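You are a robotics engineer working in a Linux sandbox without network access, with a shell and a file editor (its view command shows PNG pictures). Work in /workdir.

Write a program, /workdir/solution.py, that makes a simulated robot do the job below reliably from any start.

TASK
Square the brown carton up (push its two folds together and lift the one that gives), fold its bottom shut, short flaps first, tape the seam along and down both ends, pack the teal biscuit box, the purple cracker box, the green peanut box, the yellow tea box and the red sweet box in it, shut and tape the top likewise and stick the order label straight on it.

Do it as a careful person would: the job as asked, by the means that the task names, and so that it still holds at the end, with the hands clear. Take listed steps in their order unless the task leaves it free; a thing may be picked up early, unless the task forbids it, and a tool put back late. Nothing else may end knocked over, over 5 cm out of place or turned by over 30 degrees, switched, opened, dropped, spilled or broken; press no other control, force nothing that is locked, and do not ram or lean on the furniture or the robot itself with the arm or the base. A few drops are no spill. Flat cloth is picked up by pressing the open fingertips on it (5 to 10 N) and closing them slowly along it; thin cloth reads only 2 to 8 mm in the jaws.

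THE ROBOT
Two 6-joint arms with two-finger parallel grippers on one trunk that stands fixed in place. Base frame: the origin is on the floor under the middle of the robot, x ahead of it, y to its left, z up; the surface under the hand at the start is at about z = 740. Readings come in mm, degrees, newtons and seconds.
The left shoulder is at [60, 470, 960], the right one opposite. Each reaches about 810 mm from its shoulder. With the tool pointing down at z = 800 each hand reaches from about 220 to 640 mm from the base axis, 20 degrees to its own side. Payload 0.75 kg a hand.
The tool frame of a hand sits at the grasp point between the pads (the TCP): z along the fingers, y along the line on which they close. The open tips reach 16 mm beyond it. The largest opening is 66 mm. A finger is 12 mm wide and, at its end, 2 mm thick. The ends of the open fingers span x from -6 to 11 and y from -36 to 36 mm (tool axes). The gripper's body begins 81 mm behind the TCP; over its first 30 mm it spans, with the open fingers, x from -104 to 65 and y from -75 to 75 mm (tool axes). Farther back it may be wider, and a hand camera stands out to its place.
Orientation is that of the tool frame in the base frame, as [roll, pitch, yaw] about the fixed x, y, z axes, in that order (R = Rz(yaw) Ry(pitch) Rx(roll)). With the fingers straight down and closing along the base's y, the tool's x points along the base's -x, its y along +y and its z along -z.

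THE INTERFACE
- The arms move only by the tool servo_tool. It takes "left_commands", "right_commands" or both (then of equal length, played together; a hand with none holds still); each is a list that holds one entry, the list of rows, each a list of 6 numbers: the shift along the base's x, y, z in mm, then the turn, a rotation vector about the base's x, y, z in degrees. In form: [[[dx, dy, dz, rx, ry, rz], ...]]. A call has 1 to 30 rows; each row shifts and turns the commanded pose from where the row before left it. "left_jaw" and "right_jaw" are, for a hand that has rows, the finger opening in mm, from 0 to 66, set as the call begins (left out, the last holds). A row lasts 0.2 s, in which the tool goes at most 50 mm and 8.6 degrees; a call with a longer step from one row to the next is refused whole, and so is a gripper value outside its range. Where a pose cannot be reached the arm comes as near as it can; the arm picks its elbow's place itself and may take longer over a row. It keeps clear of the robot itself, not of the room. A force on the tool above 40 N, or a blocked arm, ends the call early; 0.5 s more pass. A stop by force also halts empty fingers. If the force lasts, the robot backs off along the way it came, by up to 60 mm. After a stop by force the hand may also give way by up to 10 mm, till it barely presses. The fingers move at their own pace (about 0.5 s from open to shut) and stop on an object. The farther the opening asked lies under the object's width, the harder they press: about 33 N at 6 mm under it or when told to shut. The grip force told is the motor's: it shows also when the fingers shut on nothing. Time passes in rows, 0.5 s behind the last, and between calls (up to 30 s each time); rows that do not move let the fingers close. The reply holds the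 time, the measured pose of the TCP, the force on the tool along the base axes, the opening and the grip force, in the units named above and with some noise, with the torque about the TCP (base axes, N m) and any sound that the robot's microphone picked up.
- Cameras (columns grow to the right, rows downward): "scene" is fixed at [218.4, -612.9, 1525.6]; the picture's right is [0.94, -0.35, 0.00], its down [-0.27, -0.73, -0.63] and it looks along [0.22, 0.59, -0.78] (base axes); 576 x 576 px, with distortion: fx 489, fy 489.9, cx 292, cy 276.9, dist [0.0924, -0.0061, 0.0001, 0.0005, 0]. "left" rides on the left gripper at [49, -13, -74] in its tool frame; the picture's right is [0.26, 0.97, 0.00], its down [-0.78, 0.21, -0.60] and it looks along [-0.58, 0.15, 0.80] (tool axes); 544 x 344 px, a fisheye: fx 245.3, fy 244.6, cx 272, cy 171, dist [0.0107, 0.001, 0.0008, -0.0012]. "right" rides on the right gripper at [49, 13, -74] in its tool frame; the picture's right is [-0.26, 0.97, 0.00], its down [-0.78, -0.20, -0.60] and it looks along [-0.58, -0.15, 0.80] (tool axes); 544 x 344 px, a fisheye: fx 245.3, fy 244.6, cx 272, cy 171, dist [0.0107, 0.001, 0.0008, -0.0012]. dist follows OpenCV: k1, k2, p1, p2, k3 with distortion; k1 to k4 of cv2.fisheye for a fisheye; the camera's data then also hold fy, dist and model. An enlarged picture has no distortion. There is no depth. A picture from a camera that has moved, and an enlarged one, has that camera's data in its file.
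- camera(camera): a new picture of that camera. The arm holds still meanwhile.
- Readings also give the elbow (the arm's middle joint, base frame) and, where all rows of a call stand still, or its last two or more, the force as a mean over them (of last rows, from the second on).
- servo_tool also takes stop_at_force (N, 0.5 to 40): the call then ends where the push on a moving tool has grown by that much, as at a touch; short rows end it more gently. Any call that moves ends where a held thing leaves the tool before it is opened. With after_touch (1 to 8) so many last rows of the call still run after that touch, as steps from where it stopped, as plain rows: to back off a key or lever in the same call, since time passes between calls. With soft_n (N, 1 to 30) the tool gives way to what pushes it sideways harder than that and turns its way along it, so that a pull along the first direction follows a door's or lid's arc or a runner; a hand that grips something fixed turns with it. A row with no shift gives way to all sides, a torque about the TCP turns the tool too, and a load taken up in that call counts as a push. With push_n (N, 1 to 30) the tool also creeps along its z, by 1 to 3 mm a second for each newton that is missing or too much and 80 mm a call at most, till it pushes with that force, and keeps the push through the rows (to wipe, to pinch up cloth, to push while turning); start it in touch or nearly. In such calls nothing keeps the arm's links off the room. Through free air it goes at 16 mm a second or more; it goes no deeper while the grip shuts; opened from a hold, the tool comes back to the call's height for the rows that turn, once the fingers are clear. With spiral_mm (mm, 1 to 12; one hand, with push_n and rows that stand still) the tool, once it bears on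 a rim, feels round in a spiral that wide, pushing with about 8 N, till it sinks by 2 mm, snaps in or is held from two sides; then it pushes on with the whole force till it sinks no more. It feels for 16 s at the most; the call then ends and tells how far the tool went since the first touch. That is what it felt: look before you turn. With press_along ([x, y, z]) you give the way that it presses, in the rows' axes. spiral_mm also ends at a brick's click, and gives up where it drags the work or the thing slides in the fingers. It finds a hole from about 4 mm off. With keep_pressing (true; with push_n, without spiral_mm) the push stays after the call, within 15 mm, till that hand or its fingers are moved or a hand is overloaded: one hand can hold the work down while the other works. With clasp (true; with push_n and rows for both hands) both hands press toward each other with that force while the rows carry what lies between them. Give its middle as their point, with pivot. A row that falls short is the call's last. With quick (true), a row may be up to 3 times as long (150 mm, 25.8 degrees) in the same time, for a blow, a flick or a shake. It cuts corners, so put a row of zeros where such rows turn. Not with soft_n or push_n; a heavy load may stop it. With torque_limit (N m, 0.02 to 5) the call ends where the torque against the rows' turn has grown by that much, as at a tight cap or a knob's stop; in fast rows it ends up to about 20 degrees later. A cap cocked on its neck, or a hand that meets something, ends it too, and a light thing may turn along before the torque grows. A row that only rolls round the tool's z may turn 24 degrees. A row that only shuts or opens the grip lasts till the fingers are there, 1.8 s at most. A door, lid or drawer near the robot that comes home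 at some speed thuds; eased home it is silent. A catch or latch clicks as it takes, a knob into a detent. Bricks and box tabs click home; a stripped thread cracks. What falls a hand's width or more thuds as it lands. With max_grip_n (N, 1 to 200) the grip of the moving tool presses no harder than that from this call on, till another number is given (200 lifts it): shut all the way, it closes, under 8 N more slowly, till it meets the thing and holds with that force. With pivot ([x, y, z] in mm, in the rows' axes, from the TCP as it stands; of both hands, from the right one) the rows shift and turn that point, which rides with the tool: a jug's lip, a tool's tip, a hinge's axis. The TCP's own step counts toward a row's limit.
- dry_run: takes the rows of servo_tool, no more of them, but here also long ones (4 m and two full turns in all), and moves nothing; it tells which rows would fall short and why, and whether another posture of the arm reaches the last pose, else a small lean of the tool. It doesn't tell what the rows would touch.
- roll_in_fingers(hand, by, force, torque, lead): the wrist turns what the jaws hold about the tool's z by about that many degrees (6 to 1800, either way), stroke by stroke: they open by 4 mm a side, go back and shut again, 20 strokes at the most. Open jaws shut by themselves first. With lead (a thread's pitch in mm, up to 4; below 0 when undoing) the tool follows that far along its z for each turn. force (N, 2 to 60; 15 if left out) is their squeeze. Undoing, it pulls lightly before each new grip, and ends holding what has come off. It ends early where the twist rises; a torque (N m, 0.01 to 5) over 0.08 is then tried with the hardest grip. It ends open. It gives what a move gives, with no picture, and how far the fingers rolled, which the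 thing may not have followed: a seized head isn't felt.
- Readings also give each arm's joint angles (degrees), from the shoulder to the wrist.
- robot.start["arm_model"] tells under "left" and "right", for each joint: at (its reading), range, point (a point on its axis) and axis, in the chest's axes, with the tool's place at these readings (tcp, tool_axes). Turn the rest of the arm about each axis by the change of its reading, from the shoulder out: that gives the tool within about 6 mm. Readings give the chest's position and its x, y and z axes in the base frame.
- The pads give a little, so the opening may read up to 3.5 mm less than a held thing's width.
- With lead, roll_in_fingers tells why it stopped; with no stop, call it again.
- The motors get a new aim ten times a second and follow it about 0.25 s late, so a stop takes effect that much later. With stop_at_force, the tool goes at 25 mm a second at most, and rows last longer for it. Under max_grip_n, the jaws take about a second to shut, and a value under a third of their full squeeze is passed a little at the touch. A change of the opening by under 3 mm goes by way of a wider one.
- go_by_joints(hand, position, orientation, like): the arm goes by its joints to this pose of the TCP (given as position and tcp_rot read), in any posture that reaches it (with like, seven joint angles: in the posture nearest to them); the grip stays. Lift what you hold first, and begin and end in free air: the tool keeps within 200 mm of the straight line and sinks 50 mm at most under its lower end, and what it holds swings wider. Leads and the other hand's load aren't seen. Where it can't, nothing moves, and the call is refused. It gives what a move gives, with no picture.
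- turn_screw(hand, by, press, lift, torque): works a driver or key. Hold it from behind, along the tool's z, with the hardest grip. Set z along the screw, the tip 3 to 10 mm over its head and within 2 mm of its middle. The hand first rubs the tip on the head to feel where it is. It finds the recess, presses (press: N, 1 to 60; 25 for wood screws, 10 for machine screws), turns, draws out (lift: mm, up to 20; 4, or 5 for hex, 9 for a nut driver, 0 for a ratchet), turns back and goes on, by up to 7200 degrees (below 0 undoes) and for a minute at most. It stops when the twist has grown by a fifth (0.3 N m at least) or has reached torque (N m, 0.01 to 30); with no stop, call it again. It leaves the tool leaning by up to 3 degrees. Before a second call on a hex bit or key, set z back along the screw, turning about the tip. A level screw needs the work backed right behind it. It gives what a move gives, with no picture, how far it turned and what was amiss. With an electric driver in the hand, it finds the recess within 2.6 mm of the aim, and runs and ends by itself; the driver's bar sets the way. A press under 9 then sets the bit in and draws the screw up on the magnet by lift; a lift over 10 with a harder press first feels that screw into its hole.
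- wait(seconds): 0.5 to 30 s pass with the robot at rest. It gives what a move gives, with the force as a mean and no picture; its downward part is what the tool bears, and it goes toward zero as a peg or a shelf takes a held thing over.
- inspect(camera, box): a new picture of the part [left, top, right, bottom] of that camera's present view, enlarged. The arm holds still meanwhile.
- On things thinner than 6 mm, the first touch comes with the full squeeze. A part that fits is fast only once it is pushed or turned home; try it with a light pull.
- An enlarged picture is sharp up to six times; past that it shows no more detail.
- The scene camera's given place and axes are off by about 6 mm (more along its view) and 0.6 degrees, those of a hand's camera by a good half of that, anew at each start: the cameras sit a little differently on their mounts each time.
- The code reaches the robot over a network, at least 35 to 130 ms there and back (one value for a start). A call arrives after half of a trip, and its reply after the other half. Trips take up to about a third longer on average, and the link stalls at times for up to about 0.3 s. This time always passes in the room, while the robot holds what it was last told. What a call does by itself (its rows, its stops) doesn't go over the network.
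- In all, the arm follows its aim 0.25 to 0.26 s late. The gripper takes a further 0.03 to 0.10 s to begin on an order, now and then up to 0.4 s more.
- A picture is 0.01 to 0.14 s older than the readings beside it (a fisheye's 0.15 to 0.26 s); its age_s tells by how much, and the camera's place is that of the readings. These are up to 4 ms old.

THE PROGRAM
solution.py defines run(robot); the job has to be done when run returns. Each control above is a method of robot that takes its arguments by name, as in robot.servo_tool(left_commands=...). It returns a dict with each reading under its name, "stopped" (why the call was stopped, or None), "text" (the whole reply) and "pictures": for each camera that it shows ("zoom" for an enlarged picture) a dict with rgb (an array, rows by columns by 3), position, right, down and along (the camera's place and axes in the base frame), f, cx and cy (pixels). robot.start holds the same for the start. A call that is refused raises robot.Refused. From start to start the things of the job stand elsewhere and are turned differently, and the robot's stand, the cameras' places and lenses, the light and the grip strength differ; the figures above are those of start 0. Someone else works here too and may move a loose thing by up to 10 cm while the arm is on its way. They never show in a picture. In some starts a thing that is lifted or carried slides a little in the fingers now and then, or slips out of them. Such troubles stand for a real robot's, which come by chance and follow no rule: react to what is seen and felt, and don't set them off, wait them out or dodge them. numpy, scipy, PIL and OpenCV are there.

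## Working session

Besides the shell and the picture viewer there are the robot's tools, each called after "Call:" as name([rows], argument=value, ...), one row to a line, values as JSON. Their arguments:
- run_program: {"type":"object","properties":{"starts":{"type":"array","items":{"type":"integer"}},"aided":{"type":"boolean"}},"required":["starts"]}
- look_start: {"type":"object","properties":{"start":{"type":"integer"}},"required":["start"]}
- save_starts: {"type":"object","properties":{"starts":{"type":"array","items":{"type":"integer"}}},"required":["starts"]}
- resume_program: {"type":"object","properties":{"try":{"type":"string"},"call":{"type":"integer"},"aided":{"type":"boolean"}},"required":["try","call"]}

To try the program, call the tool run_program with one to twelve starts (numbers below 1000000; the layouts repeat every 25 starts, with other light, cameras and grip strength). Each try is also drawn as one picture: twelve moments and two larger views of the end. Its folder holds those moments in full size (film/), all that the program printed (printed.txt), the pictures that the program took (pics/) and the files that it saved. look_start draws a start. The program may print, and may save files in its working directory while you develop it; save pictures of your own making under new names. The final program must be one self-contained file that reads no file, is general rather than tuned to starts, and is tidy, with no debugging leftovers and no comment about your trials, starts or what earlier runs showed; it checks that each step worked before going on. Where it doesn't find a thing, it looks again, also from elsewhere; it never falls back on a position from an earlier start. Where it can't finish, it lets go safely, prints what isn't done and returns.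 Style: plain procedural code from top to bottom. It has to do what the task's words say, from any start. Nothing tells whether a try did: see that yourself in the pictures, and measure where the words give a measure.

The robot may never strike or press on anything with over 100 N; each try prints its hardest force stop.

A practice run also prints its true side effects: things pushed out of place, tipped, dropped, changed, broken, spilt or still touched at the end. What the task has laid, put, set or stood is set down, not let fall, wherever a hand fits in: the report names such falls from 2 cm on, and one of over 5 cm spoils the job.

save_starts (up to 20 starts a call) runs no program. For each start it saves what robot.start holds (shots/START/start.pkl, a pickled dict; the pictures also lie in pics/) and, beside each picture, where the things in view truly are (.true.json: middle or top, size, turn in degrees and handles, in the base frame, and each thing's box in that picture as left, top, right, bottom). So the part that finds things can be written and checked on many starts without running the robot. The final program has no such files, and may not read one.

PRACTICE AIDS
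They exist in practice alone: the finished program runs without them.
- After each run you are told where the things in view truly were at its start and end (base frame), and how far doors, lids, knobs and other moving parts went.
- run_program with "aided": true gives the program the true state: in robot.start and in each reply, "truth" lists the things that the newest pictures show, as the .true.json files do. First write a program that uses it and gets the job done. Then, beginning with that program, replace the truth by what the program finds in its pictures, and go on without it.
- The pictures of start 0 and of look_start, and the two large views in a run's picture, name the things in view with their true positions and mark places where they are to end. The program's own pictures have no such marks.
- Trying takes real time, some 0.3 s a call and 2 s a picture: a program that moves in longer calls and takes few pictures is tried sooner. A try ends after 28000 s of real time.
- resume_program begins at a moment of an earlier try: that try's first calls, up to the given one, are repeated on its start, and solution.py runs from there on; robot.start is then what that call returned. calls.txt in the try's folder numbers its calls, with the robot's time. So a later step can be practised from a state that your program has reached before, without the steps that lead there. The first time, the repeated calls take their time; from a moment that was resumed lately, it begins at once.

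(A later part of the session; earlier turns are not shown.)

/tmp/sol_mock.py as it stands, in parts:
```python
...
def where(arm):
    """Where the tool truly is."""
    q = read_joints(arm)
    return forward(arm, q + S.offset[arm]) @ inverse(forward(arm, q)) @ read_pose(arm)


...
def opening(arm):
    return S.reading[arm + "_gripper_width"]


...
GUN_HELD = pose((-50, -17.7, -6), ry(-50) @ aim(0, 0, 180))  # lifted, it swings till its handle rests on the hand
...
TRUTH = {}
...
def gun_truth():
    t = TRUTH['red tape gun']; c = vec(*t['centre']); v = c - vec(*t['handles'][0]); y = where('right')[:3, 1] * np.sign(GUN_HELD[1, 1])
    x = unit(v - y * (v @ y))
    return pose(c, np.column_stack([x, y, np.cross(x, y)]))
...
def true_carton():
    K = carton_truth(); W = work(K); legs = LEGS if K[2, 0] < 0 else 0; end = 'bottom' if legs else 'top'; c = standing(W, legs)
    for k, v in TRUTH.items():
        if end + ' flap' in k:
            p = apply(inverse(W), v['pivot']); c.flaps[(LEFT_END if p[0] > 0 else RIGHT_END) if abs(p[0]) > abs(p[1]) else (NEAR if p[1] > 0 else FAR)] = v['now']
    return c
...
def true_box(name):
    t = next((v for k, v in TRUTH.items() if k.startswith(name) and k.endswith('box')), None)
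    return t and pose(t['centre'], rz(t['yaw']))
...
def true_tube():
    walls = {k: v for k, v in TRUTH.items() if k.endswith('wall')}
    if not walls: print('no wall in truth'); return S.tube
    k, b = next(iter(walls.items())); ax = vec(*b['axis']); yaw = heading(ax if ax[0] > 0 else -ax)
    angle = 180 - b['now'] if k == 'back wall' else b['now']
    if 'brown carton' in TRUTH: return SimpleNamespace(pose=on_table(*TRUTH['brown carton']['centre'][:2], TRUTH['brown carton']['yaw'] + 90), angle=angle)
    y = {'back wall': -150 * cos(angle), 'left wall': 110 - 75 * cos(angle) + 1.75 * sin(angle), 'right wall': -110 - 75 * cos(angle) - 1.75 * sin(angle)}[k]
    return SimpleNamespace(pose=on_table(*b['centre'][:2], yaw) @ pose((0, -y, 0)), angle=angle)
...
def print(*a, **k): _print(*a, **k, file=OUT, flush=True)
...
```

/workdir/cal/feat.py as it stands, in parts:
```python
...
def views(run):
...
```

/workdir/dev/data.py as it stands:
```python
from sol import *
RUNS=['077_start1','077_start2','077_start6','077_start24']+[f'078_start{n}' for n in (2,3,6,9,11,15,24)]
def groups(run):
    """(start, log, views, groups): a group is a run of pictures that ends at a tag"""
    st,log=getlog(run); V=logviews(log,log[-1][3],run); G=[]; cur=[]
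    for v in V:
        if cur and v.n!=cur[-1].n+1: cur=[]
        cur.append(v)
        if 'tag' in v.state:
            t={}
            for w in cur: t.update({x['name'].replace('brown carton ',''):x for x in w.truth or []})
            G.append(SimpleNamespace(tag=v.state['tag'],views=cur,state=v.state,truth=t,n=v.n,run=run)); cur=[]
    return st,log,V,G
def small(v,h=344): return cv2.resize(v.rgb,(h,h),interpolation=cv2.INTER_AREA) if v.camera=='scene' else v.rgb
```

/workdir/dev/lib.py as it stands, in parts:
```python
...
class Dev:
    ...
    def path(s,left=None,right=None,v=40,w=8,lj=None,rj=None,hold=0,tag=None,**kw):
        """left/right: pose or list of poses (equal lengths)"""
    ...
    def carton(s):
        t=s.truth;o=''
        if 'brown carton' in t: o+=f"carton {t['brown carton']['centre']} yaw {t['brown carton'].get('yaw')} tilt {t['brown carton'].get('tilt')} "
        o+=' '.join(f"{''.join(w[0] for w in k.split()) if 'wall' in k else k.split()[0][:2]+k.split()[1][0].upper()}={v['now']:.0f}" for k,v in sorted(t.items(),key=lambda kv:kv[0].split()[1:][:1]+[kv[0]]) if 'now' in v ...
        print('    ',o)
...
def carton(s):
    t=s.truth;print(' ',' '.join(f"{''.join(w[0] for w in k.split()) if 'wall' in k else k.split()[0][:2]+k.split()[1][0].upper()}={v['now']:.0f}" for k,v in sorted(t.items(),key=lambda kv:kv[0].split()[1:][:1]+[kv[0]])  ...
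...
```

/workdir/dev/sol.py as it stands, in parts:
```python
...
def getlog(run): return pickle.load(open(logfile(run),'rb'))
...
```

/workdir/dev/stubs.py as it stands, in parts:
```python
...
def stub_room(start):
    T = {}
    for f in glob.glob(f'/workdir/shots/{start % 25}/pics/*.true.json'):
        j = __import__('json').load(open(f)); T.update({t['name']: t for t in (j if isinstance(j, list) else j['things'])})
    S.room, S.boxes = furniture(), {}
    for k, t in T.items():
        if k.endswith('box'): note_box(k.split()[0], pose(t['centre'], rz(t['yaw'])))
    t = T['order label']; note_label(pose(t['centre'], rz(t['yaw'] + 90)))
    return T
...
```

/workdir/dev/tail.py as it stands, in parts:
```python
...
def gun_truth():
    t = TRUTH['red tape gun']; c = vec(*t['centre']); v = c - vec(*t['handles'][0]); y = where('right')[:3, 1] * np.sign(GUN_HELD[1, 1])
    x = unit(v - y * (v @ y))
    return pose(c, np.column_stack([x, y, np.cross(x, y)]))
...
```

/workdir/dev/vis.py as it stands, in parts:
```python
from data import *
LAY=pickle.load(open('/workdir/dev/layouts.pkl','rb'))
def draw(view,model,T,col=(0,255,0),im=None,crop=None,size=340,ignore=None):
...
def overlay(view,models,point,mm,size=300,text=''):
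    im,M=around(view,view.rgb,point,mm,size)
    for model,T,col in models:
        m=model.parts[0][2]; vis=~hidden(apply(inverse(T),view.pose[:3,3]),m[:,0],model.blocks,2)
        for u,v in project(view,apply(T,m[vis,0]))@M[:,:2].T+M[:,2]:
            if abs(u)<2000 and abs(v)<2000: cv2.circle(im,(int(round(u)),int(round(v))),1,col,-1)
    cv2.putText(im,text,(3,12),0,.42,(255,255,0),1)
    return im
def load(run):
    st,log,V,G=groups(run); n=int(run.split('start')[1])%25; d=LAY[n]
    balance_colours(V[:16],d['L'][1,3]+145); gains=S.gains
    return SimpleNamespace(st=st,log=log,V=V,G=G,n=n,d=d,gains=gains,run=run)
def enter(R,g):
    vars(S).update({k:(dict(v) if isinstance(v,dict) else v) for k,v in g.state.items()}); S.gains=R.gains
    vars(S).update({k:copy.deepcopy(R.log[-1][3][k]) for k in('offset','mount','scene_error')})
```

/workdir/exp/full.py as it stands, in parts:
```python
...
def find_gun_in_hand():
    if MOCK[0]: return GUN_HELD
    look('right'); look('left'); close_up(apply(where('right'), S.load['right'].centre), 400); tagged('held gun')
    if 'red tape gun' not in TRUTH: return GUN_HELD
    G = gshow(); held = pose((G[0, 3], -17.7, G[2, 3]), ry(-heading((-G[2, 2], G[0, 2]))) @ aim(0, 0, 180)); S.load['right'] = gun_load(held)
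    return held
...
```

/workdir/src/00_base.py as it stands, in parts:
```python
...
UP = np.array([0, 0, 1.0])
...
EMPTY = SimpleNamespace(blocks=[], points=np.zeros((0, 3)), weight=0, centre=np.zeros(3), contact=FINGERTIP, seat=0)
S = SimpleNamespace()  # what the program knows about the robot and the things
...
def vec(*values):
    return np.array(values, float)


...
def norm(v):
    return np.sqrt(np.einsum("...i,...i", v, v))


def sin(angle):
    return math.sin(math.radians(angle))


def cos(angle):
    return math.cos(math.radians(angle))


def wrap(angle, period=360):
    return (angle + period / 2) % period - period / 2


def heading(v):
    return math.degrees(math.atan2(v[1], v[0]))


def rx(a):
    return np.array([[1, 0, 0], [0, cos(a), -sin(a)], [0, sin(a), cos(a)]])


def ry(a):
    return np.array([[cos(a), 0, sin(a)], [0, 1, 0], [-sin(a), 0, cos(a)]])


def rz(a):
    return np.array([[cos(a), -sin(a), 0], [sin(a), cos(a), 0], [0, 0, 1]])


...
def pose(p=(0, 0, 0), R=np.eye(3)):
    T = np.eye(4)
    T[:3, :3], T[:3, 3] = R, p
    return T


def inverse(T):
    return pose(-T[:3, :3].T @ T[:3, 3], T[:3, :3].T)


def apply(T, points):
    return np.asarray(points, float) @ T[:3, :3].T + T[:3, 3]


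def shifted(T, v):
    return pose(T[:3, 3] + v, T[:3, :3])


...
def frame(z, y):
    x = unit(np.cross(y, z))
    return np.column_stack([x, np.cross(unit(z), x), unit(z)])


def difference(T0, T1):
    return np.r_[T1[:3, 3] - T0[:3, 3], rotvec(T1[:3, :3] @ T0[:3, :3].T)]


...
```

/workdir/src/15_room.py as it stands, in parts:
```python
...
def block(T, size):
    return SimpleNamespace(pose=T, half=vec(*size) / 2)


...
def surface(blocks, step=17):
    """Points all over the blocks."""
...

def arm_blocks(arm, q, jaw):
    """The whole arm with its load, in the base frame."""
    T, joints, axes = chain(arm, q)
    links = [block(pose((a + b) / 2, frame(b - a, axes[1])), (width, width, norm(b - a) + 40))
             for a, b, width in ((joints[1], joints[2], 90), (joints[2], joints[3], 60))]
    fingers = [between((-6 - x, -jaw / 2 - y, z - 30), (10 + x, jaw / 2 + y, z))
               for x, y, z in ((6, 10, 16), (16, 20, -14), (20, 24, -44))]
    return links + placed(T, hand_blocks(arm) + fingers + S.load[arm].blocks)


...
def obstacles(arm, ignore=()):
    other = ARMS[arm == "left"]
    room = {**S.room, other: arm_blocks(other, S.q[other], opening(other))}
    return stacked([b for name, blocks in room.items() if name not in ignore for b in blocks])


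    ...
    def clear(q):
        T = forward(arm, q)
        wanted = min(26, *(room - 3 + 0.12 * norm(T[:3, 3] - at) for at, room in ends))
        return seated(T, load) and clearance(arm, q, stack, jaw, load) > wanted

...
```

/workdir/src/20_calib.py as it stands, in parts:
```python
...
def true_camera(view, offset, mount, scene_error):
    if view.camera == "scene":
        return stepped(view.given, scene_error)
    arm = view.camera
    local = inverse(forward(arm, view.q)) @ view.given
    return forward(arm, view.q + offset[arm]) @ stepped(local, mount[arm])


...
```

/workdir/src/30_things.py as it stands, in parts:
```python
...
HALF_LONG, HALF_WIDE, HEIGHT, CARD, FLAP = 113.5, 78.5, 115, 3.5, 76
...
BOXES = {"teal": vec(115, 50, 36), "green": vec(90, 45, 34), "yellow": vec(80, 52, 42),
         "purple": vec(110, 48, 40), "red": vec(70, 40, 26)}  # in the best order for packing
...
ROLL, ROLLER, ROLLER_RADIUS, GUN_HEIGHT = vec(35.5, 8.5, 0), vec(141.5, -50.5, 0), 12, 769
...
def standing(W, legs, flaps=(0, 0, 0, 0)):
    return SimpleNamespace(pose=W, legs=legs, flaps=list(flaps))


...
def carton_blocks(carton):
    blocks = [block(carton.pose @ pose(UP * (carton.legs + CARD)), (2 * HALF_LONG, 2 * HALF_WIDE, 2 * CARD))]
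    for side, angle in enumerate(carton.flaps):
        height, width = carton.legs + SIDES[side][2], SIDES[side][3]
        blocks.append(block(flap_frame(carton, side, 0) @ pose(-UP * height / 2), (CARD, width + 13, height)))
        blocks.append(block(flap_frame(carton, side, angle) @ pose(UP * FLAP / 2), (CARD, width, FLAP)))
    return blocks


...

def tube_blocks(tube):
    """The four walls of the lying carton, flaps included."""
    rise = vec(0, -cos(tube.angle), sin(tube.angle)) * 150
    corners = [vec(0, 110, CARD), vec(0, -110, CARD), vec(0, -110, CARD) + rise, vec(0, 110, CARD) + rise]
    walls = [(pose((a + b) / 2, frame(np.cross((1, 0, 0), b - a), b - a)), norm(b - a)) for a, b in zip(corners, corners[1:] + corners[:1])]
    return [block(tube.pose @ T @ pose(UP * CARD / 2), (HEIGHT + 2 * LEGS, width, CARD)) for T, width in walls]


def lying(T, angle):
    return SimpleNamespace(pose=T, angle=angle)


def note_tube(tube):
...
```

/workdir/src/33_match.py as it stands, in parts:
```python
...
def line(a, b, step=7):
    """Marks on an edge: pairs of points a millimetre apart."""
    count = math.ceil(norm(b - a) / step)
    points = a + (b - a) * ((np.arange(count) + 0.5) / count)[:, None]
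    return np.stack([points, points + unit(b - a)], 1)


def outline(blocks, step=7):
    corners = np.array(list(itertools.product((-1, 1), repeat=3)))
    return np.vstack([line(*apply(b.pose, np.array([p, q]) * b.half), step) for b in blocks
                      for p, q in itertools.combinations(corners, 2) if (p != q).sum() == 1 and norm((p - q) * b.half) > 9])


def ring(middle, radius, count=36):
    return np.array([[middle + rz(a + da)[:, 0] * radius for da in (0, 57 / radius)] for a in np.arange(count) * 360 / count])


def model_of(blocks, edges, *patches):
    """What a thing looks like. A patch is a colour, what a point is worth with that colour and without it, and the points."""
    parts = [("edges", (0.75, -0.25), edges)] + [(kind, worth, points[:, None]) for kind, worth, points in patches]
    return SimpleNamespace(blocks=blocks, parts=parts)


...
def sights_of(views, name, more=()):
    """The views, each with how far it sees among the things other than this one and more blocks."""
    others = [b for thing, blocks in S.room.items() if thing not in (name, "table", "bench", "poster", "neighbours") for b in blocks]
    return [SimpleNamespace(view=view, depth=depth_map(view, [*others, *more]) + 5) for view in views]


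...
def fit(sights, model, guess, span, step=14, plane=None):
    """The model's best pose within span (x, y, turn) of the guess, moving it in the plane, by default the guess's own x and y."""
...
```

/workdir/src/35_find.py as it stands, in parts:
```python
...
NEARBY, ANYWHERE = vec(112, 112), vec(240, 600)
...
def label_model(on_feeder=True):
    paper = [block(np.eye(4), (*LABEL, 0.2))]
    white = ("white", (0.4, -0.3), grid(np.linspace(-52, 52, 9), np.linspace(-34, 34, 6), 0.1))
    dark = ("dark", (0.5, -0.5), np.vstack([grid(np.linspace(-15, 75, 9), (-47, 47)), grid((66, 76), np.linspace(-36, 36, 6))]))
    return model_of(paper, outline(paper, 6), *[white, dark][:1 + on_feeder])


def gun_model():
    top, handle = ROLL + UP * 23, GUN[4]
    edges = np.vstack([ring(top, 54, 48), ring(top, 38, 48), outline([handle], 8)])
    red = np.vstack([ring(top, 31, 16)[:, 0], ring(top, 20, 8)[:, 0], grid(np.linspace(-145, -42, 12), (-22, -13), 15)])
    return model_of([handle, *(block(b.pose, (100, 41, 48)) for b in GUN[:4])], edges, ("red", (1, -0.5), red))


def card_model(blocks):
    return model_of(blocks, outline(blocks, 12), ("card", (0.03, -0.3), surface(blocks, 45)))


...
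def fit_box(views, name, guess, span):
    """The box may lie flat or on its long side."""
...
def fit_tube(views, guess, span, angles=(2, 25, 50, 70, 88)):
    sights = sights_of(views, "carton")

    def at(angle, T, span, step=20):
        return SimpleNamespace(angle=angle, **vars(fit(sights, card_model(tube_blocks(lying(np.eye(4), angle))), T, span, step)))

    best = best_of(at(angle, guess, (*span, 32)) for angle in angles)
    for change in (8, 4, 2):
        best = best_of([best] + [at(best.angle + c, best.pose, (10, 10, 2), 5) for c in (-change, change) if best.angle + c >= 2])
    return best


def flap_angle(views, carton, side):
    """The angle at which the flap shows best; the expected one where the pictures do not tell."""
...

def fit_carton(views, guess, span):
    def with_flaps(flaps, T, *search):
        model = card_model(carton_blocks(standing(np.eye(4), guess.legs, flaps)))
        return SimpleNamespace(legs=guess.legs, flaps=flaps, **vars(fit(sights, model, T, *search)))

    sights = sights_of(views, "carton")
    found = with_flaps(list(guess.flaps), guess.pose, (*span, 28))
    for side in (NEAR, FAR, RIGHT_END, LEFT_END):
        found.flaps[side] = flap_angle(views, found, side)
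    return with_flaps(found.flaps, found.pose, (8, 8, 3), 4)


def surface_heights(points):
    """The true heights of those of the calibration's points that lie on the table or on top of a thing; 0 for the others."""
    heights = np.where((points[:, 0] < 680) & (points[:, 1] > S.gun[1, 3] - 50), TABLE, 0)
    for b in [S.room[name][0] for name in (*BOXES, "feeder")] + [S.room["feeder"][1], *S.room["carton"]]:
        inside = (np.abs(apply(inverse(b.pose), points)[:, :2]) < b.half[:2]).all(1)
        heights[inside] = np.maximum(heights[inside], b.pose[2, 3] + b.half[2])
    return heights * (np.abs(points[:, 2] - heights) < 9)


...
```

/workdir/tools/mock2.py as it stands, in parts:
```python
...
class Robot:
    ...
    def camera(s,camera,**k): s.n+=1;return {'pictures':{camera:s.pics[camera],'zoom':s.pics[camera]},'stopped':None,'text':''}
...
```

```bash
cd /workdir; python3 - <<'E'
p='dev/vis.py'; s=open(p).read()
s=s.replace("    return SimpleNamespace(st=st","""    cal=pickle.load(open(f'/tmp/cal_{run}.pkl','rb')) if glob.glob(f'/tmp/cal_{run}.pkl') else [log[-1][3][k] for k in('offset','mount','scene_error')]
    for v in V: v.pose=true_camera(v,*cal)
    return SimpleNamespace(cal=cal,st=st""")
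s=s.replace("    vars(S).update({k:copy.deepcopy(R.log[-1][3][k]) for k in('offset','mount','scene_error')})","    S.offset,S.mount,S.scene_error=R.cal; TRUTH.clear(); TRUTH.update(g.truth)")
s+='''
OFF={1:(-1,-7),2:(5,-4),3:(3,-2),6:(-2,4),9:(6,-1),11:(6,-3),15:(-9,3),24:(10,2)}
def err(R,T,F,period=360):
    e=difference(T,F); return f"{e[0]-OFF[R.n][0]:3.0f},{e[1]-OFF[R.n][1]:3.0f},{wrap(e[5],period):4.1f}"
'''
open(p,'w').write(s)
E
cat > /tmp/c6.py <<'E'
import sys; sys.path.insert(0,'/workdir/dev')
from vis import *
for run in sys.argv[1:]:
    R=load(run); last=None
    for g in R.G:
        if g.tag not in('carton','tube'): continue
        enter(R,g); t0=time.time()
        try: t=true_carton() if g.tag=='carton' else true_tube()
        except Exception as e: print('no truth'); continue
        key=(g.tag,tuple(t.pose[:2,3].round()),tuple(np.round(vars(t).get('flaps',[0]),-1)),len(g.views))
        if key==last: continue
        last=key; cams=''.join(v.camera[0] for v in g.views)
        if g.tag=='carton':
            f=fit_carton(g.views,S.carton,NEARBY); x=f"flaps {[int(a) for a in f.flaps]} true {[int(a) for a in t.flaps]}"; bad=max(abs(a-min(b,140)) for a,b in zip(f.flaps,t.flaps))>12
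        else:
            f=fit_tube(g.views,S.tube.pose,NEARBY); x=f"angle {f.angle} true {t.angle:.0f}"; bad=abs(f.angle-t.angle)>3
        e=difference(t.pose,f.pose); bad=bad or norm(e[:2]-OFF[R.n])>5 or abs(e[5])>2
        print('!' if bad else ' ',run[2:].replace('_start',':'),g.n,g.tag[0],cams,err(R,t.pose,f.pose),f"e{f.parts[0][0]*100:.0f} x{f.parts[0][1]:.1f} c{f.parts[1][0]*100:.0f} s{f.score:.0f}",x,f'{time.time()-t0:.0f}s',flush=True)
E
(timeout 560 python3 /tmp/c6.py 077_start1 078_start2 078_start3 078_start6 078_start9 > /tmp/o1 2>&1 &  timeout 560 python3 /tmp/c6.py 078_start11 078_start15 078_start24 > /tmp/o2 2>&1; wait); cat /tmp/o1 /tmp/o2 | wc -l; cat /tmp/o1 /tmp/o2 | grep -v '^ ' | tr -s ' '; cat /tmp/o1 /tmp/o2 | grep '^ ' | grep -o 'e[0-9]* x' | sort | uniq -c | tr -d '\n' | tr -s ' '; tail -3 /tmp/o2
```

```text
92
! 7:1 38 t rs 0, 3,-2.6 e44 x0.7 c100 s90 angle 2 true 2 2s
! 7:1 122 c rs -7, 8, 1.2 e28 x0.6 c95 s16 flaps [-2, 136, 2, 0] true [0, 0, 0, 0] 2s
! 7:1 166 c s -2, 3,-2.2 e42 x0.4 c98 s80 flaps [90, 100, 50, -4] true [92, 94, 49, -3] 1s
! 7:1 173 c rs -1, 4,-2.3 e42 x0.4 c98 s67 flaps [92, 94, 68, 72] true [92, 94, 67, 72] 2s
no wall in truth
! 8:2 145 c rs -1, 1, 0.1 e44 x0.5 c94 s101 flaps [42, -30, 78, 82] true [92, 95, 74, 81] 2s
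! 8:2 165 c ls -1, 1, 0.0 e52 x0.6 c95 s153 flaps [92, 114, 90, 90] true [92, 95, 90, 90] 2s
! 8:2 209 c s 0, 1,-0.6 e45 x0.5 c95 s105 flaps [44, -30, 64, -18] true [92, 0, 90, 0] 1s
! 8:6 88 c rs -0, -7,-1.1 e47 x0.8 c77 s155 flaps [8, 0, 2, 96] true [0, 1, 0, 0] 1s
! 8:6 137 c s 1, 2,-1.4 e46 x0.2 c91 s34 flaps [6, 104, 50, 2] true [91, 94, 51, 0] 0s
! 8:9 42 t rs -5, 1, 0.4 e50 x0.9 c99 s146 angle 2 true 2 2s
! 8:11 75 t s -2, 8,-0.8 e45 x0.5 c81 s57 angle 88 true 89 3s
! 8:15 140 c s 1, -2,-0.5 e47 x0.5 c90 s103 flaps [2, 82, 6, 0] true [93, 93, 51, 0] 1s
! 8:15 147 c rs 1, -2,-0.4 e45 x0.4 c90 s80 flaps [6, 88, 72, 74] true [93, 93, 68, 73] 1s
! 8:15 169 c ls 1, -2,-0.9 e45 x0.3 c82 s63 flaps [82, 116, 92, 90] true [93, 93, 90, 90] 1s
! 8:15 219 c rs 1, -1,-1.5 e47 x0.7 c85 s153 flaps [84, 92, 90, 62] true [92, 93, 90, 90] 1s
! 8:24 47 t rs -4, 3, 0.7 e53 x0.9 c96 s164 angle 2 true 2 4s
! 8:24 77 t rs -17, -2, 0.4 e54 x1.0 c99 s181 angle 4 true 2 4s
! 8:24 123 c rs -1, -3,-2.6 e35 x0.8 c83 s69 flaps [0, -4, 0, 24] true [0, 0, 0, 0] 2s
! 8:24 180 c s -2, -2,-1.4 e46 x0.5 c91 s95 flaps [92, 96, 24, -4] true [95, 96, 51, 0] 1s
! 8:24 188 c rs -3, -3,-1.4 e44 x0.4 c89 s67 flaps [96, 96, 48, 80] true [95, 96, 74, 83] 1s
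! 8:24 206 c ls 2, -1, 1.3 e47 x0.4 c85 s80 flaps [90, 110, 90, 88] true [95, 96, 90, 90] 1s
! 8:24 255 c rs -1, -2,-1.5 e46 x0.6 c84 s133 flaps [88, 88, 72, 76] true [96, 96, 90, 90] 1s
! 8:24 542 c ls 4, 0,-0.7 e42 x0.3 c96 s48 flaps [82, 110, 90, 90] true [0, 91, 90, 90] 2s
! 8:24 593 c rs -3, -0, 0.1 e47 x0.8 c92 s164 flaps [-10, 88, 102, 78] true [92, 91, 90, 90] 1s
! 8:24 640 c ls -0, 0,-0.4 e49 x0.5 c100 s125 flaps [58, 86, 104, 76] true [92, 0, 90, 90] 1s
 1 e38 x 3 e39 x 2 e41 x 1 e42 x 5 e43 x 6 e44 x 4 e45 x 2 e46 x 5 e47 x 5 e48 x 1 e49 x 4 e50 x 1 e51 x 3 e52 x 8 e53 x 4 e54 x 3 e55 x 1 e56 x 3 e57 x 2 e58 x 1 e59 x 1 e61 x! 8:24 542 c ls   4,  0,-0.7 e42 x0.3 c96 s48 flaps [82, 110, 90, 90] true [0, 91, 90, 90] 2s
! 8:24 593 c rs  -3, -0, 0.1 e47 x0.8 c92 s164 flaps [-10, 88, 102, 78] true [92, 91, 90, 90] 1s
! 8:24 640 c ls  -0,  0,-0.4 e49 x0.5 c100 s125 flaps [58, 86, 104, 76] true [92, 0, 90, 90] 1s
```

```bash
cd /workdir; cat > /tmp/c7.py <<'E'
import sys; sys.path.insert(0,'/workdir/dev')
from vis import *
ims=[]
for a in sys.argv[1:]:
    run,n=a.split(':'); R=load(run); g=[g for g in R.G if g.n==int(n)][0]; enter(R,g)
    if g.tag=='carton':
        t=true_carton(); f=fit_carton(g.views,S.carton,NEARBY); m=card_model(carton_blocks(standing(np.eye(4),t.legs,t.flaps))); c=apply(f.pose,(0,0,140))
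    else:
        t=true_tube(); f=fit_tube(g.views,S.tube.pose,NEARBY); m=card_model(tube_blocks(lying(np.eye(4),f.angle))); c=apply(f.pose,(0,-50,40))
    for v in g.views: ims.append(overlay(v,[(m,shifted(t.pose,(*OFF[R.n],0)),(255,0,0)),(m,f.pose,(0,255,0))],c,480,380,a))
put(ims,4)
E
timeout 500 python3 /tmp/c7.py 078_start24:77 077_start1:122 078_start6:88 078_start11:75 078_start24:123 | tail -1
```

```text
(no output)
```

View /workdir/view/m.png

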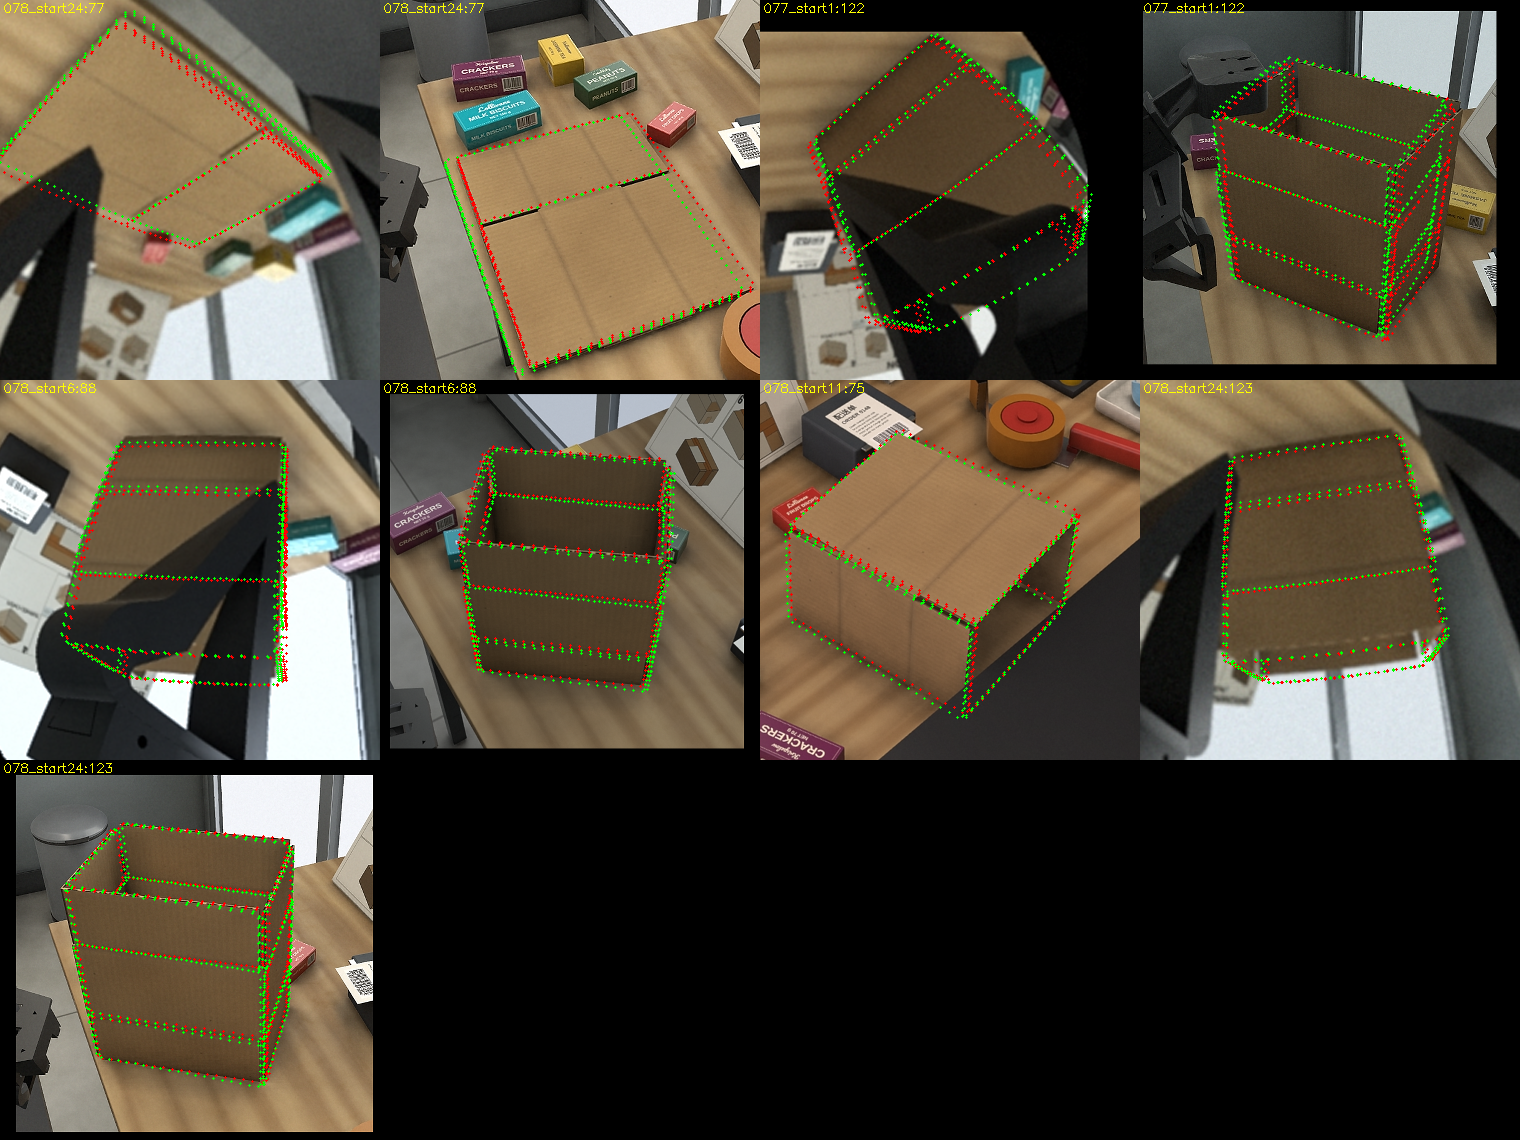

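```bash
cd /workdir; python3 - <<'E'
p='src/30_things.py'; s=open(p).read()
old=s[s.index('def tube_blocks'):s.index('def lying')]
new='''def tube_blocks(tube):
    """The four walls of the lying carton and their flaps, each with x outwards."""
    rise = vec(0, -cos(tube.angle), sin(tube.angle)) * 150
    corners, blocks = [vec(0, 110, CARD), vec(0, -110, CARD), vec(0, -110, CARD) + rise, vec(0, 110, CARD) + rise], []
    for a, b in zip(corners, corners[1:] + corners[:1]):
        wall = tube.pose @ pose((a + b) / 2, frame((1, 0, 0), a - b))
        for along, length, slit in ((0, HEIGHT - 8, 0), (-92.5, 78, 6), (92.5, 78, 6)):
            blocks.append(block(wall @ pose((CARD / 2, 0, along)), (CARD, norm(b - a) - slit, length)))
    return blocks


'''
s=s.replace(old,new)
s=s.replace("blocks = [block(carton.pose @ pose(UP * (carton.legs + CARD)), (2 * HALF_LONG, 2 * HALF_WIDE, 2 * CARD))]","blocks = [block(carton.pose @ pose(UP * (carton.legs + CARD), ry(90)), (2 * CARD, 2 * HALF_WIDE, 2 * HALF_LONG))]")
open(p,'w').write(s)
p='src/35_find.py'; s=open(p).read()
s=s.replace('''    return model_of(blocks, outline(blocks, 12), ("card", (0.03, -0.3), surface(blocks, 45)))''','''    """Sheets of card, each with x outwards."""
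    faces = [b.pose @ pose((b.half[0], 0, 0)) for b in blocks]
    edges = np.vstack([rectangle(T @ pose(R=ry(90)), b.half[[2, 1]], 9) for T, b in zip(faces, blocks)])
    return model_of(blocks, edges, ("card", (0.03, -0.3), surface(blocks, 45)))''')
old=s[s.index('def fit_carton'):s.index('def surface_heights')]
new='''def fit_carton(views, guess, span):
    model = card_model(carton_blocks(standing(np.eye(4), guess.legs, guess.flaps)))
    return SimpleNamespace(legs=guess.legs, flaps=list(guess.flaps), **vars(fit(sights_of(views, "carton"), model, guess.pose, (*span, 28))))


'''
s=s.replace(old,new)
open(p,'w').write(s)
p='src/33_match.py'; s=open(p).read()
s=s.replace('def ring(','''def rectangle(T, half, step):
    corners = apply(T, [(x * half[0], y * half[1], 0) for x, y in ((1, 1), (-1, 1), (-1, -1), (1, -1), (1, 1))])
    return np.vstack([line(a, b, step) for a, b in itertools.pairwise(corners)])


def ring(''')
open(p,'w').write(s)
p='/tmp/c6.py'; s=open(p).read()
s=s.replace('''f=fit_carton(g.views,S.carton,NEARBY); x=''','''f=fit_carton(g.views,S.carton,NEARBY); ask=(0,1) if S.carton.flaps[2]==0 else (2,3) if S.carton.flaps[2]==90 else (); f.flaps=[flap_angle(g.views,f,k) if k in ask else a for k,a in enumerate(f.flaps)]; x=''').replace("bad=max(abs(a-min(b,140)) for a,b in zip(f.flaps,t.flaps))>12","bad=max([abs(f.flaps[k]-min(t.flaps[k],140)) for k in ask]+[0])>12")
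open(p,'w').write(s)
E
python3 - <<'E'
import sys; sys.path.insert(0,'/workdir/dev')
from sol import *
b=tube_blocks(lying(np.eye(4),88)); print([ (x.pose[:3,3].round(),x.pose[:3,0].round()) for x in b[::3]])
st,log=getlog('078_start24'); print([(e[0][:3],e[2].get('time_s'),[round(p.get('age_s',0),2) for p in e[2]['pictures'].values()]) for e in log[191:205]])
E
(timeout 560 python3 /tmp/c6.py 077_start1 078_start2 078_start3 078_start6 078_start9 > /tmp/o1 2>&1 &  timeout 560 python3 /tmp/c6.py 078_start11 078_start15 078_start24 > /tmp/o2 2>&1; wait); cat /tmp/o1 /tmp/o2 | grep -v '^ ' | tr -s ' '; cat /tmp/o1 /tmp/o2 | grep '^ ' | grep -o 'e[0-9]* x' | sort | uniq -c | tr -d '\n' | tr -s ' '
```

```text
[(array([0., 0., 2.]), array([ 0.,  0., -1.])), (array([   0., -114.,   78.]), array([ 0., -1., -0.])), (array([  0.,  -5., 155.]), array([0., 0., 1.])), (array([  0., 109.,  79.]), array([0., 1., 0.]))]
[('ser', 423.3, []), ('ser', 428.5, []), ('cam', None, [0.2]), ('cam', None, [0.25]), ('ins', None, [0.06]), ('ser', 429.6, []), ('ser', 431.0, []), ('ser', 434.0, []), ('ser', 436.9, []), ('ser', 438.0, []), ('cam', None, [0.23]), ('cam', None, [0.2]), ('ins', None, [0.08]), ('cam', None, [0.19])]
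! 7:1 122 c rs -6, 8, 1.0 e32 x0.8 c92 s38 flaps [-2, 138, 0, 0] true [0, 0, 0, 0] 1s
! 7:1 166 c s -2, 5,-2.1 e46 x0.6 c97 s85 flaps [92, 94, 50, -3] true [92, 94, 49, -3] 0s
no wall in truth
! 8:24 41 t rs -2, -5,-0.9 e34 x1.1 c98 s82 angle 4 true 2 5s
! 8:24 123 c rs -1, -2,-2.3 e34 x1.0 c84 s55 flaps [0, -4, 0, 0] true [0, 0, 0, 0] 1s
 2 e27 x 2 e30 x 1 e32 x 2 e33 x 3 e34 x 4 e35 x 5 e37 x 5 e38 x 6 e39 x 3 e40 x 6 e41 x 4 e42 x 5 e43 x 4 e44 x 3 e45 x 3 e46 x 8 e47 x 4 e48 x 4 e49 x 4 e50 x 5 e51 x 3 e53 x 1 e54 x
```

```bash
cd /workdir; sed -i 's/if best.angle + c >= 2\])/if best.angle + c >= 7])/' src/35_find.py; cat /tmp/o1 /tmp/o2 | grep -E 'e(2|3[0-3])[0-9]? x' | tr -s ' '; cat > /tmp/c8.py <<'E'
import sys; sys.path.insert(0,'/workdir/dev')
from vis import *
for run in sys.argv[1:]:
    R=load(run)
    for g in R.G:
        if g.tag not in (*BOXES,'gun','label') or g.n<45: continue
        enter(R,g); cams=''.join(v.camera[0] for v in g.views); o=''
        for vs in (g.views,g.views[:-1],g.views[-1:]):
            if not vs or vs is not g.views and len(g.views)==1: continue
            if g.tag in BOXES: T=true_box(g.tag); f=fit_box(vs,g.tag,S.boxes[g.tag],NEARBY); o+='SIDE'*int(f.size[1]!=BOXES[g.tag][1])
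            elif g.tag=='gun': t=TRUTH.get('red tape gun'); T=t and pose(t['centre'],rz(t['yaw'])); f=fit(sights_of(vs,'gun'),gun_model(),S.gun,(*NEARBY,40))
            else: t=TRUTH.get('order label'); T=t and pose(t['centre'],rz(t['yaw']+90)); f=fit(sights_of(vs,'feeder'),label_model(),S.label,(*NEARBY,20))
            if T is None: o+=' no truth'; continue
            o+=f"|{err(R,T,f.pose,180)} e{f.parts[0][0]*100:.0f}x{f.parts[0][1]:.1f} c{f.parts[1][0]*100:.0f} s{f.score:.0f}"
        print(run[2:].replace('_start',':'),g.n,g.tag[:3],cams,o,flush=True)
E
(timeout 560 python3 /tmp/c8.py 077_start1 078_start2 078_start3 078_start6 078_start9 > /tmp/o1 2>&1 &  timeout 560 python3 /tmp/c8.py 078_start11 078_start15 078_start24 > /tmp/o2 2>&1; wait); cat /tmp/o1 /tmp/o2 | tr -s ' '
```

```text
 7:1 38 t rs -0, 1,-1.7 e30 x1.0 c100 s41 angle 2 true 2 6s
 7:1 44 t rs -1, 3,-1.3 e27 x0.9 c97 s16 angle 2 true 2 6s
 7:1 67 t rs -0, 3,-1.3 e30 x1.0 c97 s40 angle 2 true 2 4s
 7:1 73 t rs -2, 4,-1.0 e27 x0.9 c95 s15 angle 2 true 2 5s
! 7:1 122 c rs -6, 8, 1.0 e32 x0.8 c92 s38 flaps [-2, 138, 0, 0] true [0, 0, 0, 0] 1s
 8:11 75 t s -2, 1,-1.5 e32 x0.6 c86 s27 angle 90 true 89 4s
 8:24 47 t rs -2, -0, 0.1 e33 x1.1 c98 s72 angle 2 true 2 6s
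 8:24 71 t rs -3, -1,-0.2 e33 x1.1 c99 s76 angle 2 true 2 5s
8:2 154 gun lrs | -1, 1, 0.3 e76x1.3 c99 s188| -1, 1, 0.6 e80x0.8 c100 s135| -1, 2,-1.3 e77x0.5 c100 s60
8:2 242 tea ls | -1, -2,-0.8 e87x0.2 c98 s46| -1, -2,-0.8 e87x0.2 c98 s46|-15, 73,37.4 e59x0.1 c0 s5
8:2 260 gre ls | -3, 4, 1.0 e69x0.3 c86 s42| -3, 4, 1.0 e83x0.2 c94 s44| 90, -2,-78.3 e85x0.1 c0 s8
8:2 280 pur ls | -2, 3,-0.8 e78x0.2 c95 s44| -2, 3,-0.8 e78x0.2 c95 s44SIDE| 36,-49,51.1 e73x0.3 c0 s9
8:2 303 yel ls | 8, -3,-1.0 e54x0.6 c89 s78| 7, -3,-1.0 e68x0.5 c91 s78| -0, 0, 0.0 e72x0.1 c66 s12
8:2 312 yel ls | 5, -3,-1.0 e63x1.0 c88 s139| 9, -5, 0.0 e77x0.7 c91 s119| -1, 1, 1.0 e80x0.3 c79 s43
8:2 315 yel ls | -1, -2,-3.1 e57x0.6 c92 s74| -3, -4, 0.0 e73x0.4 c99 s64| -0, 0,-1.0 e67x0.2 c78 s24
8:2 324 yel ls | -1, 0,-2.0 e75x1.1 c94 s189| -2, 1,-1.0 e74x0.8 c93 s126| 0, 0,-1.0 e77x0.4 c97 s65
8:2 327 yel ls | 0, -2,-1.0 e71x0.6 c92 s86| 0, -2, 0.0 e75x0.4 c99 s67| 12, 13,85.7 e60x0.3 c63 s22
8:2 336 yel ls | 2, 0, 0.0 e72x1.1 c95 s186| 3, 1, 0.0 e76x0.8 c93 s128| -0, 0,-1.0 e76x0.4 c97 s65
8:2 339 yel ls | -1, 0,-2.1 e54x0.6 c86 s62| -2, -4, 0.0 e57x0.4 c90 s49| -0, 0,-1.0 e70x0.2 c80 s24
8:2 347 yel ls | 5, -1,-0.0 e56x1.2 c93 s150| 11, -0,-0.0 e73x0.7 c94 s125| -0, 0,-1.1 e75x0.4 c97 s66
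8:2 350 yel ls | -1, 0,-1.0 e59x0.6 c88 s76| -1, -3, 0.0 e71x0.4 c98 s65| 1, 1, 1.0 e67x0.2 c70 s22
8:2 357 yel ls | 7, -2, 1.0 e57x1.1 c92 s150| 11, -2, 0.0 e73x0.8 c94 s126| 0, 0, 0.0 e76x0.4 c97 s65
8:2 360 yel ls | 1, 0, 0.0 e71x0.6 c94 s86| 1, 0, 1.0 e70x0.4 c98 s60| 11, 15,87.8 e59x0.3 c63 s24
8:2 368 yel ls | 4, -1, 0.0 e63x1.1 c94 s168| 8, -1, 0.0 e75x0.8 c93 s128| 0, 0, 0.0 e78x0.4 c97 s65
8:2 371 yel ls | -0, 0,-1.0 e59x0.6 c88 s77| -1, -3, 1.0 e65x0.4 c96 s60SIDE| -4, -0, 0.0 e66x0.2 c78 s19
8:2 378 yel ls | 4, -0, 1.0 e60x1.2 c94 s162| 10, -1, 0.0 e75x0.8 c93 s127| -1, 0,-2.1 e75x0.4 c97 s64
8:2 381 yel ls | -1, -1,-2.1 e56x0.6 c85 s68| -2, -1, 1.0 e60x0.4 c93 s55| 1, 1, 3.1 e61x0.2 c69 s20
8:2 390 yel ls | 3, -1, 0.9 e68x1.1 c94 s177| 7, -0, 0.9 e75x0.8 c93 s128| -0, 1,-0.1 e79x0.4 c96 s66
8:2 393 yel ls | 8, -1, 1.0 e59x0.6 c89 s80| 8, -2, 1.0 e67x0.5 c92 s80SIDE| -5, 6, 1.1 e68x0.1 c73 s12
8:2 401 yel ls | 6, -3,-3.1 e67x1.0 c88 s147| 7, -3,-2.0 e77x0.8 c92 s123| -1, 1, 0.0 e80x0.3 c82 s44
8:2 404 yel ls | 8, -2,-4.2 e64x0.6 c88 s87| 9, -2,-5.2 e73x0.5 c91 s87SIDE| -5, 6, 0.0 e68x0.1 c72 s12
8:2 413 yel ls | 6, -0, 0.0 e64x1.0 c88 s140| 7, -2, 0.0 e75x0.8 c92 s120| -0, 1, 0.0 e82x0.3 c79 s43
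8:2 416 yel ls | 2, -3,-2.1 e72x0.6 c95 s87| 2, -4,-1.0 e80x0.4 c99 s73| 1, 0,-1.0 e73x0.2 c88 s26
8:2 424 yel ls | 13, -1, 1.0 e51x1.1 c89 s139| 15, -2, 0.0 e65x0.7 c94 s117| -0, 0,-1.0 e79x0.4 c97 s67
8:2 427 yel ls | -0, -0, 0.0 e55x0.6 c92 s72| -1, 1, 1.0 e55x0.4 c94 s52| -0, 1,-1.0 e67x0.2 c85 s26
8:2 436 yel ls | 5, -1, 1.0 e58x1.1 c93 s158| 9, -2, 0.0 e72x0.8 c93 s125| -0, 0,-1.0 e78x0.4 c97 s67
8:2 439 yel ls | -3, 2, 0.0 e49x0.6 c73 s48| -3, -4, 0.0 e53x0.4 c83 s43| -0, 1,-1.0 e63x0.2 c73 s22
8:2 447 yel ls | 8, -3,-1.0 e53x1.1 c92 s148| 11, -2,-1.0 e70x0.8 c93 s123| -0, 0,-1.0 e80x0.4 c97 s67
8:2 450 yel ls | -0, -0,-2.1 e60x0.6 c91 s77| -1, -2, 0.0 e67x0.4 c98 s61| 0, 1, 0.0 e65x0.2 c72 s22
8:2 458 yel ls | 1, -1,-0.1 e74x1.1 c95 s191| 3, -1,-0.1 e77x0.8 c93 s130| -1, 0,-0.1 e79x0.4 c97 s67
8:6 156 gun lrs | 0, -2, 0.1 e73x0.8 c100 s121| 0, -2, 0.4 e73x0.8 c100 s120|-38, 34,18.2 e75x0.1 c100 s6
8:15 159 gun lrs | 4, 0, 0.9 e61x1.5 c91 s165| 4, 1, 1.3 e70x1.0 c88 s130| 4, -2, 1.6 e52x0.5 c98 s50
8:24 196 gun lrs | -0, -0, 1.9 e61x1.1 c100 s142| -2, -2, 1.3 e65x0.7 c100 s100| -0, -0, 1.6 e73x0.4 c100 s60
8:24 286 gre ls | -1, -3, 4.0 e58x0.6 c35 s30SIDE|-10, -5,-8.3 e44x0.4 c72 s34|-76,-144,-33.7 e67x0.2 c0 s8
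8:24 305 yel ls | 1, 1,-6.3 e54x0.5 c88 s49| 1, 1,-6.3 e63x0.4 c92 s53|-76, 57,-88.9 e75x0.1 c1 s9
8:24 312 yel ls | 2, 1,-5.2 e50x0.5 c89 s51| 2, 1,-5.2 e59x0.4 c95 s56|-76, 57,-88.9 e75x0.1 c1 s9
8:24 320 yel ls | 1, -1,-3.2 e62x0.4 c88 s58| 1, -1,-3.2 e69x0.4 c95 s63|-76, 57,-87.9 e75x0.1 c0 s8
8:24 327 yel ls | 1, -1,-3.1 e59x0.4 c91 s57| 1, -0,-3.1 e67x0.4 c96 s61|-78, 58,88.9 e69x0.1 c0 s8
8:24 337 yel ls | 1, -1,-4.2 e52x0.5 c87 s56| 1, -1,-4.2 e59x0.4 c93 s61|-77, 59,-88.9 e80x0.1 c1 s9
8:24 359 pur ls SIDE| -6, 4,-6.0 e51x0.4 c88 s50SIDE| -6, 4,-6.0 e51x0.4 c88 s50|106, 66, 9.1 e81x0.1 c0 s9
8:24 386 tea ls | -0, -1,-1.1 e75x0.5 c77 s83| -0, -1,-1.1 e75x0.5 c77 s83| 6,-128, 4.4 e65x0.2 c0 s8
8:24 391 tea ls | 1, -1, 1.6 e81x0.6 c83 s99| 1, -1, 1.6 e81x0.6 c83 s99|-127,-71,-86.7 e61x0.3 c0 s5
8:24 405 tea ls | 0, -0,-0.2 e85x0.3 c93 s47| 1, 0, 0.6 e90x0.2 c94 s42|-22, 42,89.1 e76x0.1 c100 s8
8:24 424 red ls | 0, 1, 1.0 e73x1.4 c87 s139| -0, 3,-0.2 e73x0.6 c94 s69| 0, -0,-0.2 e79x0.8 c88 s90
8:24 431 red ls | 0, -1, 1.2 e71x1.0 c86 s102| 0, -1, 0.0 e75x0.6 c95 s73| 1, 0, 1.2 e65x0.4 c74 s36
8:24 434 red ls | 1, 0, 1.2 e68x0.8 c85 s85| 1, 0, 0.0 e66x0.5 c95 s49| 0, -0, 1.2 e67x0.4 c75 s37
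8:24 531 gun lrs | -1, -3, 0.4 e65x1.4 c95 s172| -3, -3, 0.7 e65x1.0 c93 s143| 0, 0, 1.1 e77x0.4 c100 s54
8:24 630 lab rs | -0, -1, 0.7 e58x1.8 c88 s104| 9,-11,-0.7 e75x0.8 c99 s78| -0, 0, 0.7 e87x1.0 c94 s97
```

```bash
cd /workdir; python3 - <<'E'
p='src/15_room.py'; s=open(p).read()
s=s.replace('''def arm_blocks(arm, q, jaw):
    """The whole arm with its load, in the base frame."""''','''def arm_blocks(arm, q, jaw, load=EMPTY):
    """The whole arm, in the base frame."""''').replace("fingers + S.load[arm].blocks)","fingers + load.blocks)").replace("arm_blocks(other, S.q[other], opening(other))}","arm_blocks(other, S.q[other], opening(other), S.load[other])}")
open(p,'w').write(s)
E
cat > /tmp/c9.py <<'E'
import sys; sys.path.insert(0,'/workdir/dev')
from vis import *
ims=[]
for run in sys.argv[1:]:
    R=load(run)
    for k,g in enumerate([g for g in R.G if g.tag=='held gun']):
        enter(R,g); o=''
        if 'red tape gun' not in TRUTH: continue
        W=where('right'); Gt=shifted(gun_truth(),(*OFF[R.n],0)); guess=W@inverse(GUN_HELD); m=gun_model()
        for vs in (g.views,g.views[:1],g.views[1:]):
            f=fit(sights_of(vs,'gun'),m,guess,(14,14,12),7,guess@pose(R=rx(90))); H=inverse(f.pose)@W
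            e=Gt[:3,:3].T@(apply(f.pose,ROLLER)-apply(Gt,ROLLER))
            o+=f"|{H[0,3]:.0f},{H[2,3]:.0f},{heading((-H[2,2],H[0,2])):.1f} r{e[0]:.0f},{e[1]:.0f},{e[2]:.0f} e{f.parts[0][0]*100:.0f}x{f.parts[0][1]:.1f} c{f.parts[1][0]*100:.0f}"
            if vs is g.views and k==1:
                for v in vs: ims.append(overlay(v,[(m,f.pose,(0,255,0))],apply(f.pose,(-40 if v.camera=='right' else 0,0,0)),140 if v.camera=='right' else 360,380))
        H=inverse(Gt)@W
        print(run[2:].replace('_start',':'),g.n,f"{H[0,3]:.0f},{H[2,3]:.0f},{heading((-H[2,2],H[0,2])):.1f}",o,flush=True)
put(ims,3)
E
timeout 560 python3 /tmp/c9.py 078_start2 078_start15 078_start24
```

```text
8:2 163 -52,-8,51.0 |-52,-7,50.6 r-0,1,1 e72x1.1 c97|-55,-4,48.4 r3,1,5 e75x0.4 c98|-52,-7,50.6 r-0,1,-0 e72x0.8 c96
8:2 169 -49,-6,51.4 |-48,-13,53.8 r-0,-1,-1 e72x1.1 c45|-51,-10,51.6 r2,-1,4 e73x0.4 c100|-52,-13,53.8 r3,-1,-1 e73x0.8 c0
8:2 178 -51,-7,50.9 |-51,-12,53.8 r0,-2,-5 e70x1.1 c45|-52,-10,51.0 r1,-2,3 e77x0.4 c100|-52,-14,54.5 r1,-2,-5 e71x0.7 c0
8:2 191 -54,-10,51.4 |-54,-10,50.0 r-0,-1,4 e71x0.7 c100|-57,-6,48.1 r3,-1,7 e80x0.4 c100|-47,-7,50.6 r-6,-1,0 e74x0.3 c0
8:15 167 -39,-5,52.8 |-49,-3,51.9 r10,1,2 e70x0.7 c97|-50,-2,50.0 r10,1,6 e72x0.4 c98|-48,-2,51.9 r9,1,1 e65x0.4 c64
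8:15 174 -48,-5,54.3 |-50,-6,54.5 r2,4,1 e75x1.5 c65|-52,-4,53.2 r3,4,4 e78x0.4 c98|-50,-8,54.8 r2,4,1 e74x1.2 c51
8:15 183 -49,-5,54.3 |-53,-5,53.8 r4,3,2 e66x1.5 c65|-52,-5,52.2 r3,3,7 e76x0.4 c99|-53,-2,53.5 r3,3,0 e67x1.2 c53
8:15 196 -50,-2,53.0 |-50,-9,56.1 r1,1,-4 e73x1.0 c100|-59,0,50.0 r9,1,8 e75x0.4 c100|-51,-2,52.9 r1,1,-0 e73x0.7 c100
8:24 204 -58,-11,49.7 |-54,-11,48.7 r-5,-2,3 e68x0.7 c99|-57,-7,47.5 r-2,-2,4 e68x0.3 c99|-53,-12,48.7 r-6,-2,4 e74x0.4 c97
8:24 210 -58,-5,47.7 |-62,-4,47.8 r3,-1,-1 e72x1.6 c64|-59,-4,46.8 r1,-1,2 e73x0.3 c100|-62,-5,48.1 r4,-1,-2 e75x1.3 c49
8:24 219 -61,-5,47.6 |-63,-3,46.8 r3,-0,1 e71x1.5 c74|-61,-4,45.9 r0,-0,5 e71x0.3 c99|-63,-4,47.1 r3,-0,0 e72x1.2 c65
8:24 232 -59,-7,47.8 |-61,-3,42.7 r1,2,15 e67x0.6 c99|-61,-5,48.4 r2,2,-4 e79x0.3 c99|-57,-16,49.0 r-1,2,5 e73x0.3 c96
8:24 540 -62,-13,47.5 |-56,-13,47.5 r-6,-2,1 e66x0.7 c97|-60,-9,45.9 r-3,-2,2 e69x0.3 c100|-57,-13,47.8 r-5,-2,-0 e72x0.4 c93
8:24 546 -61,-7,46.6 |-65,-6,46.2 r3,0,0 e67x1.2 c90|-61,-7,45.9 r-0,0,2 e74x0.3 c100|-65,-8,46.8 r3,0,-0 e72x0.9 c77
8:24 555 -63,-8,46.4 |-66,-9,46.5 r2,-2,1 e66x1.5 c63|-59,-8,45.9 r-4,-2,2 e63x0.3 c100|-66,-10,47.8 r3,-2,-3 e72x1.2 c51
8:24 572 -62,-10,45.3 |-65,-4,40.8 r2,2,11 e66x0.6 c96|-61,-10,47.5 r-1,2,-7 e76x0.2 c97|-62,-12,43.9 r-0,2,7 e79x0.4 c100
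```

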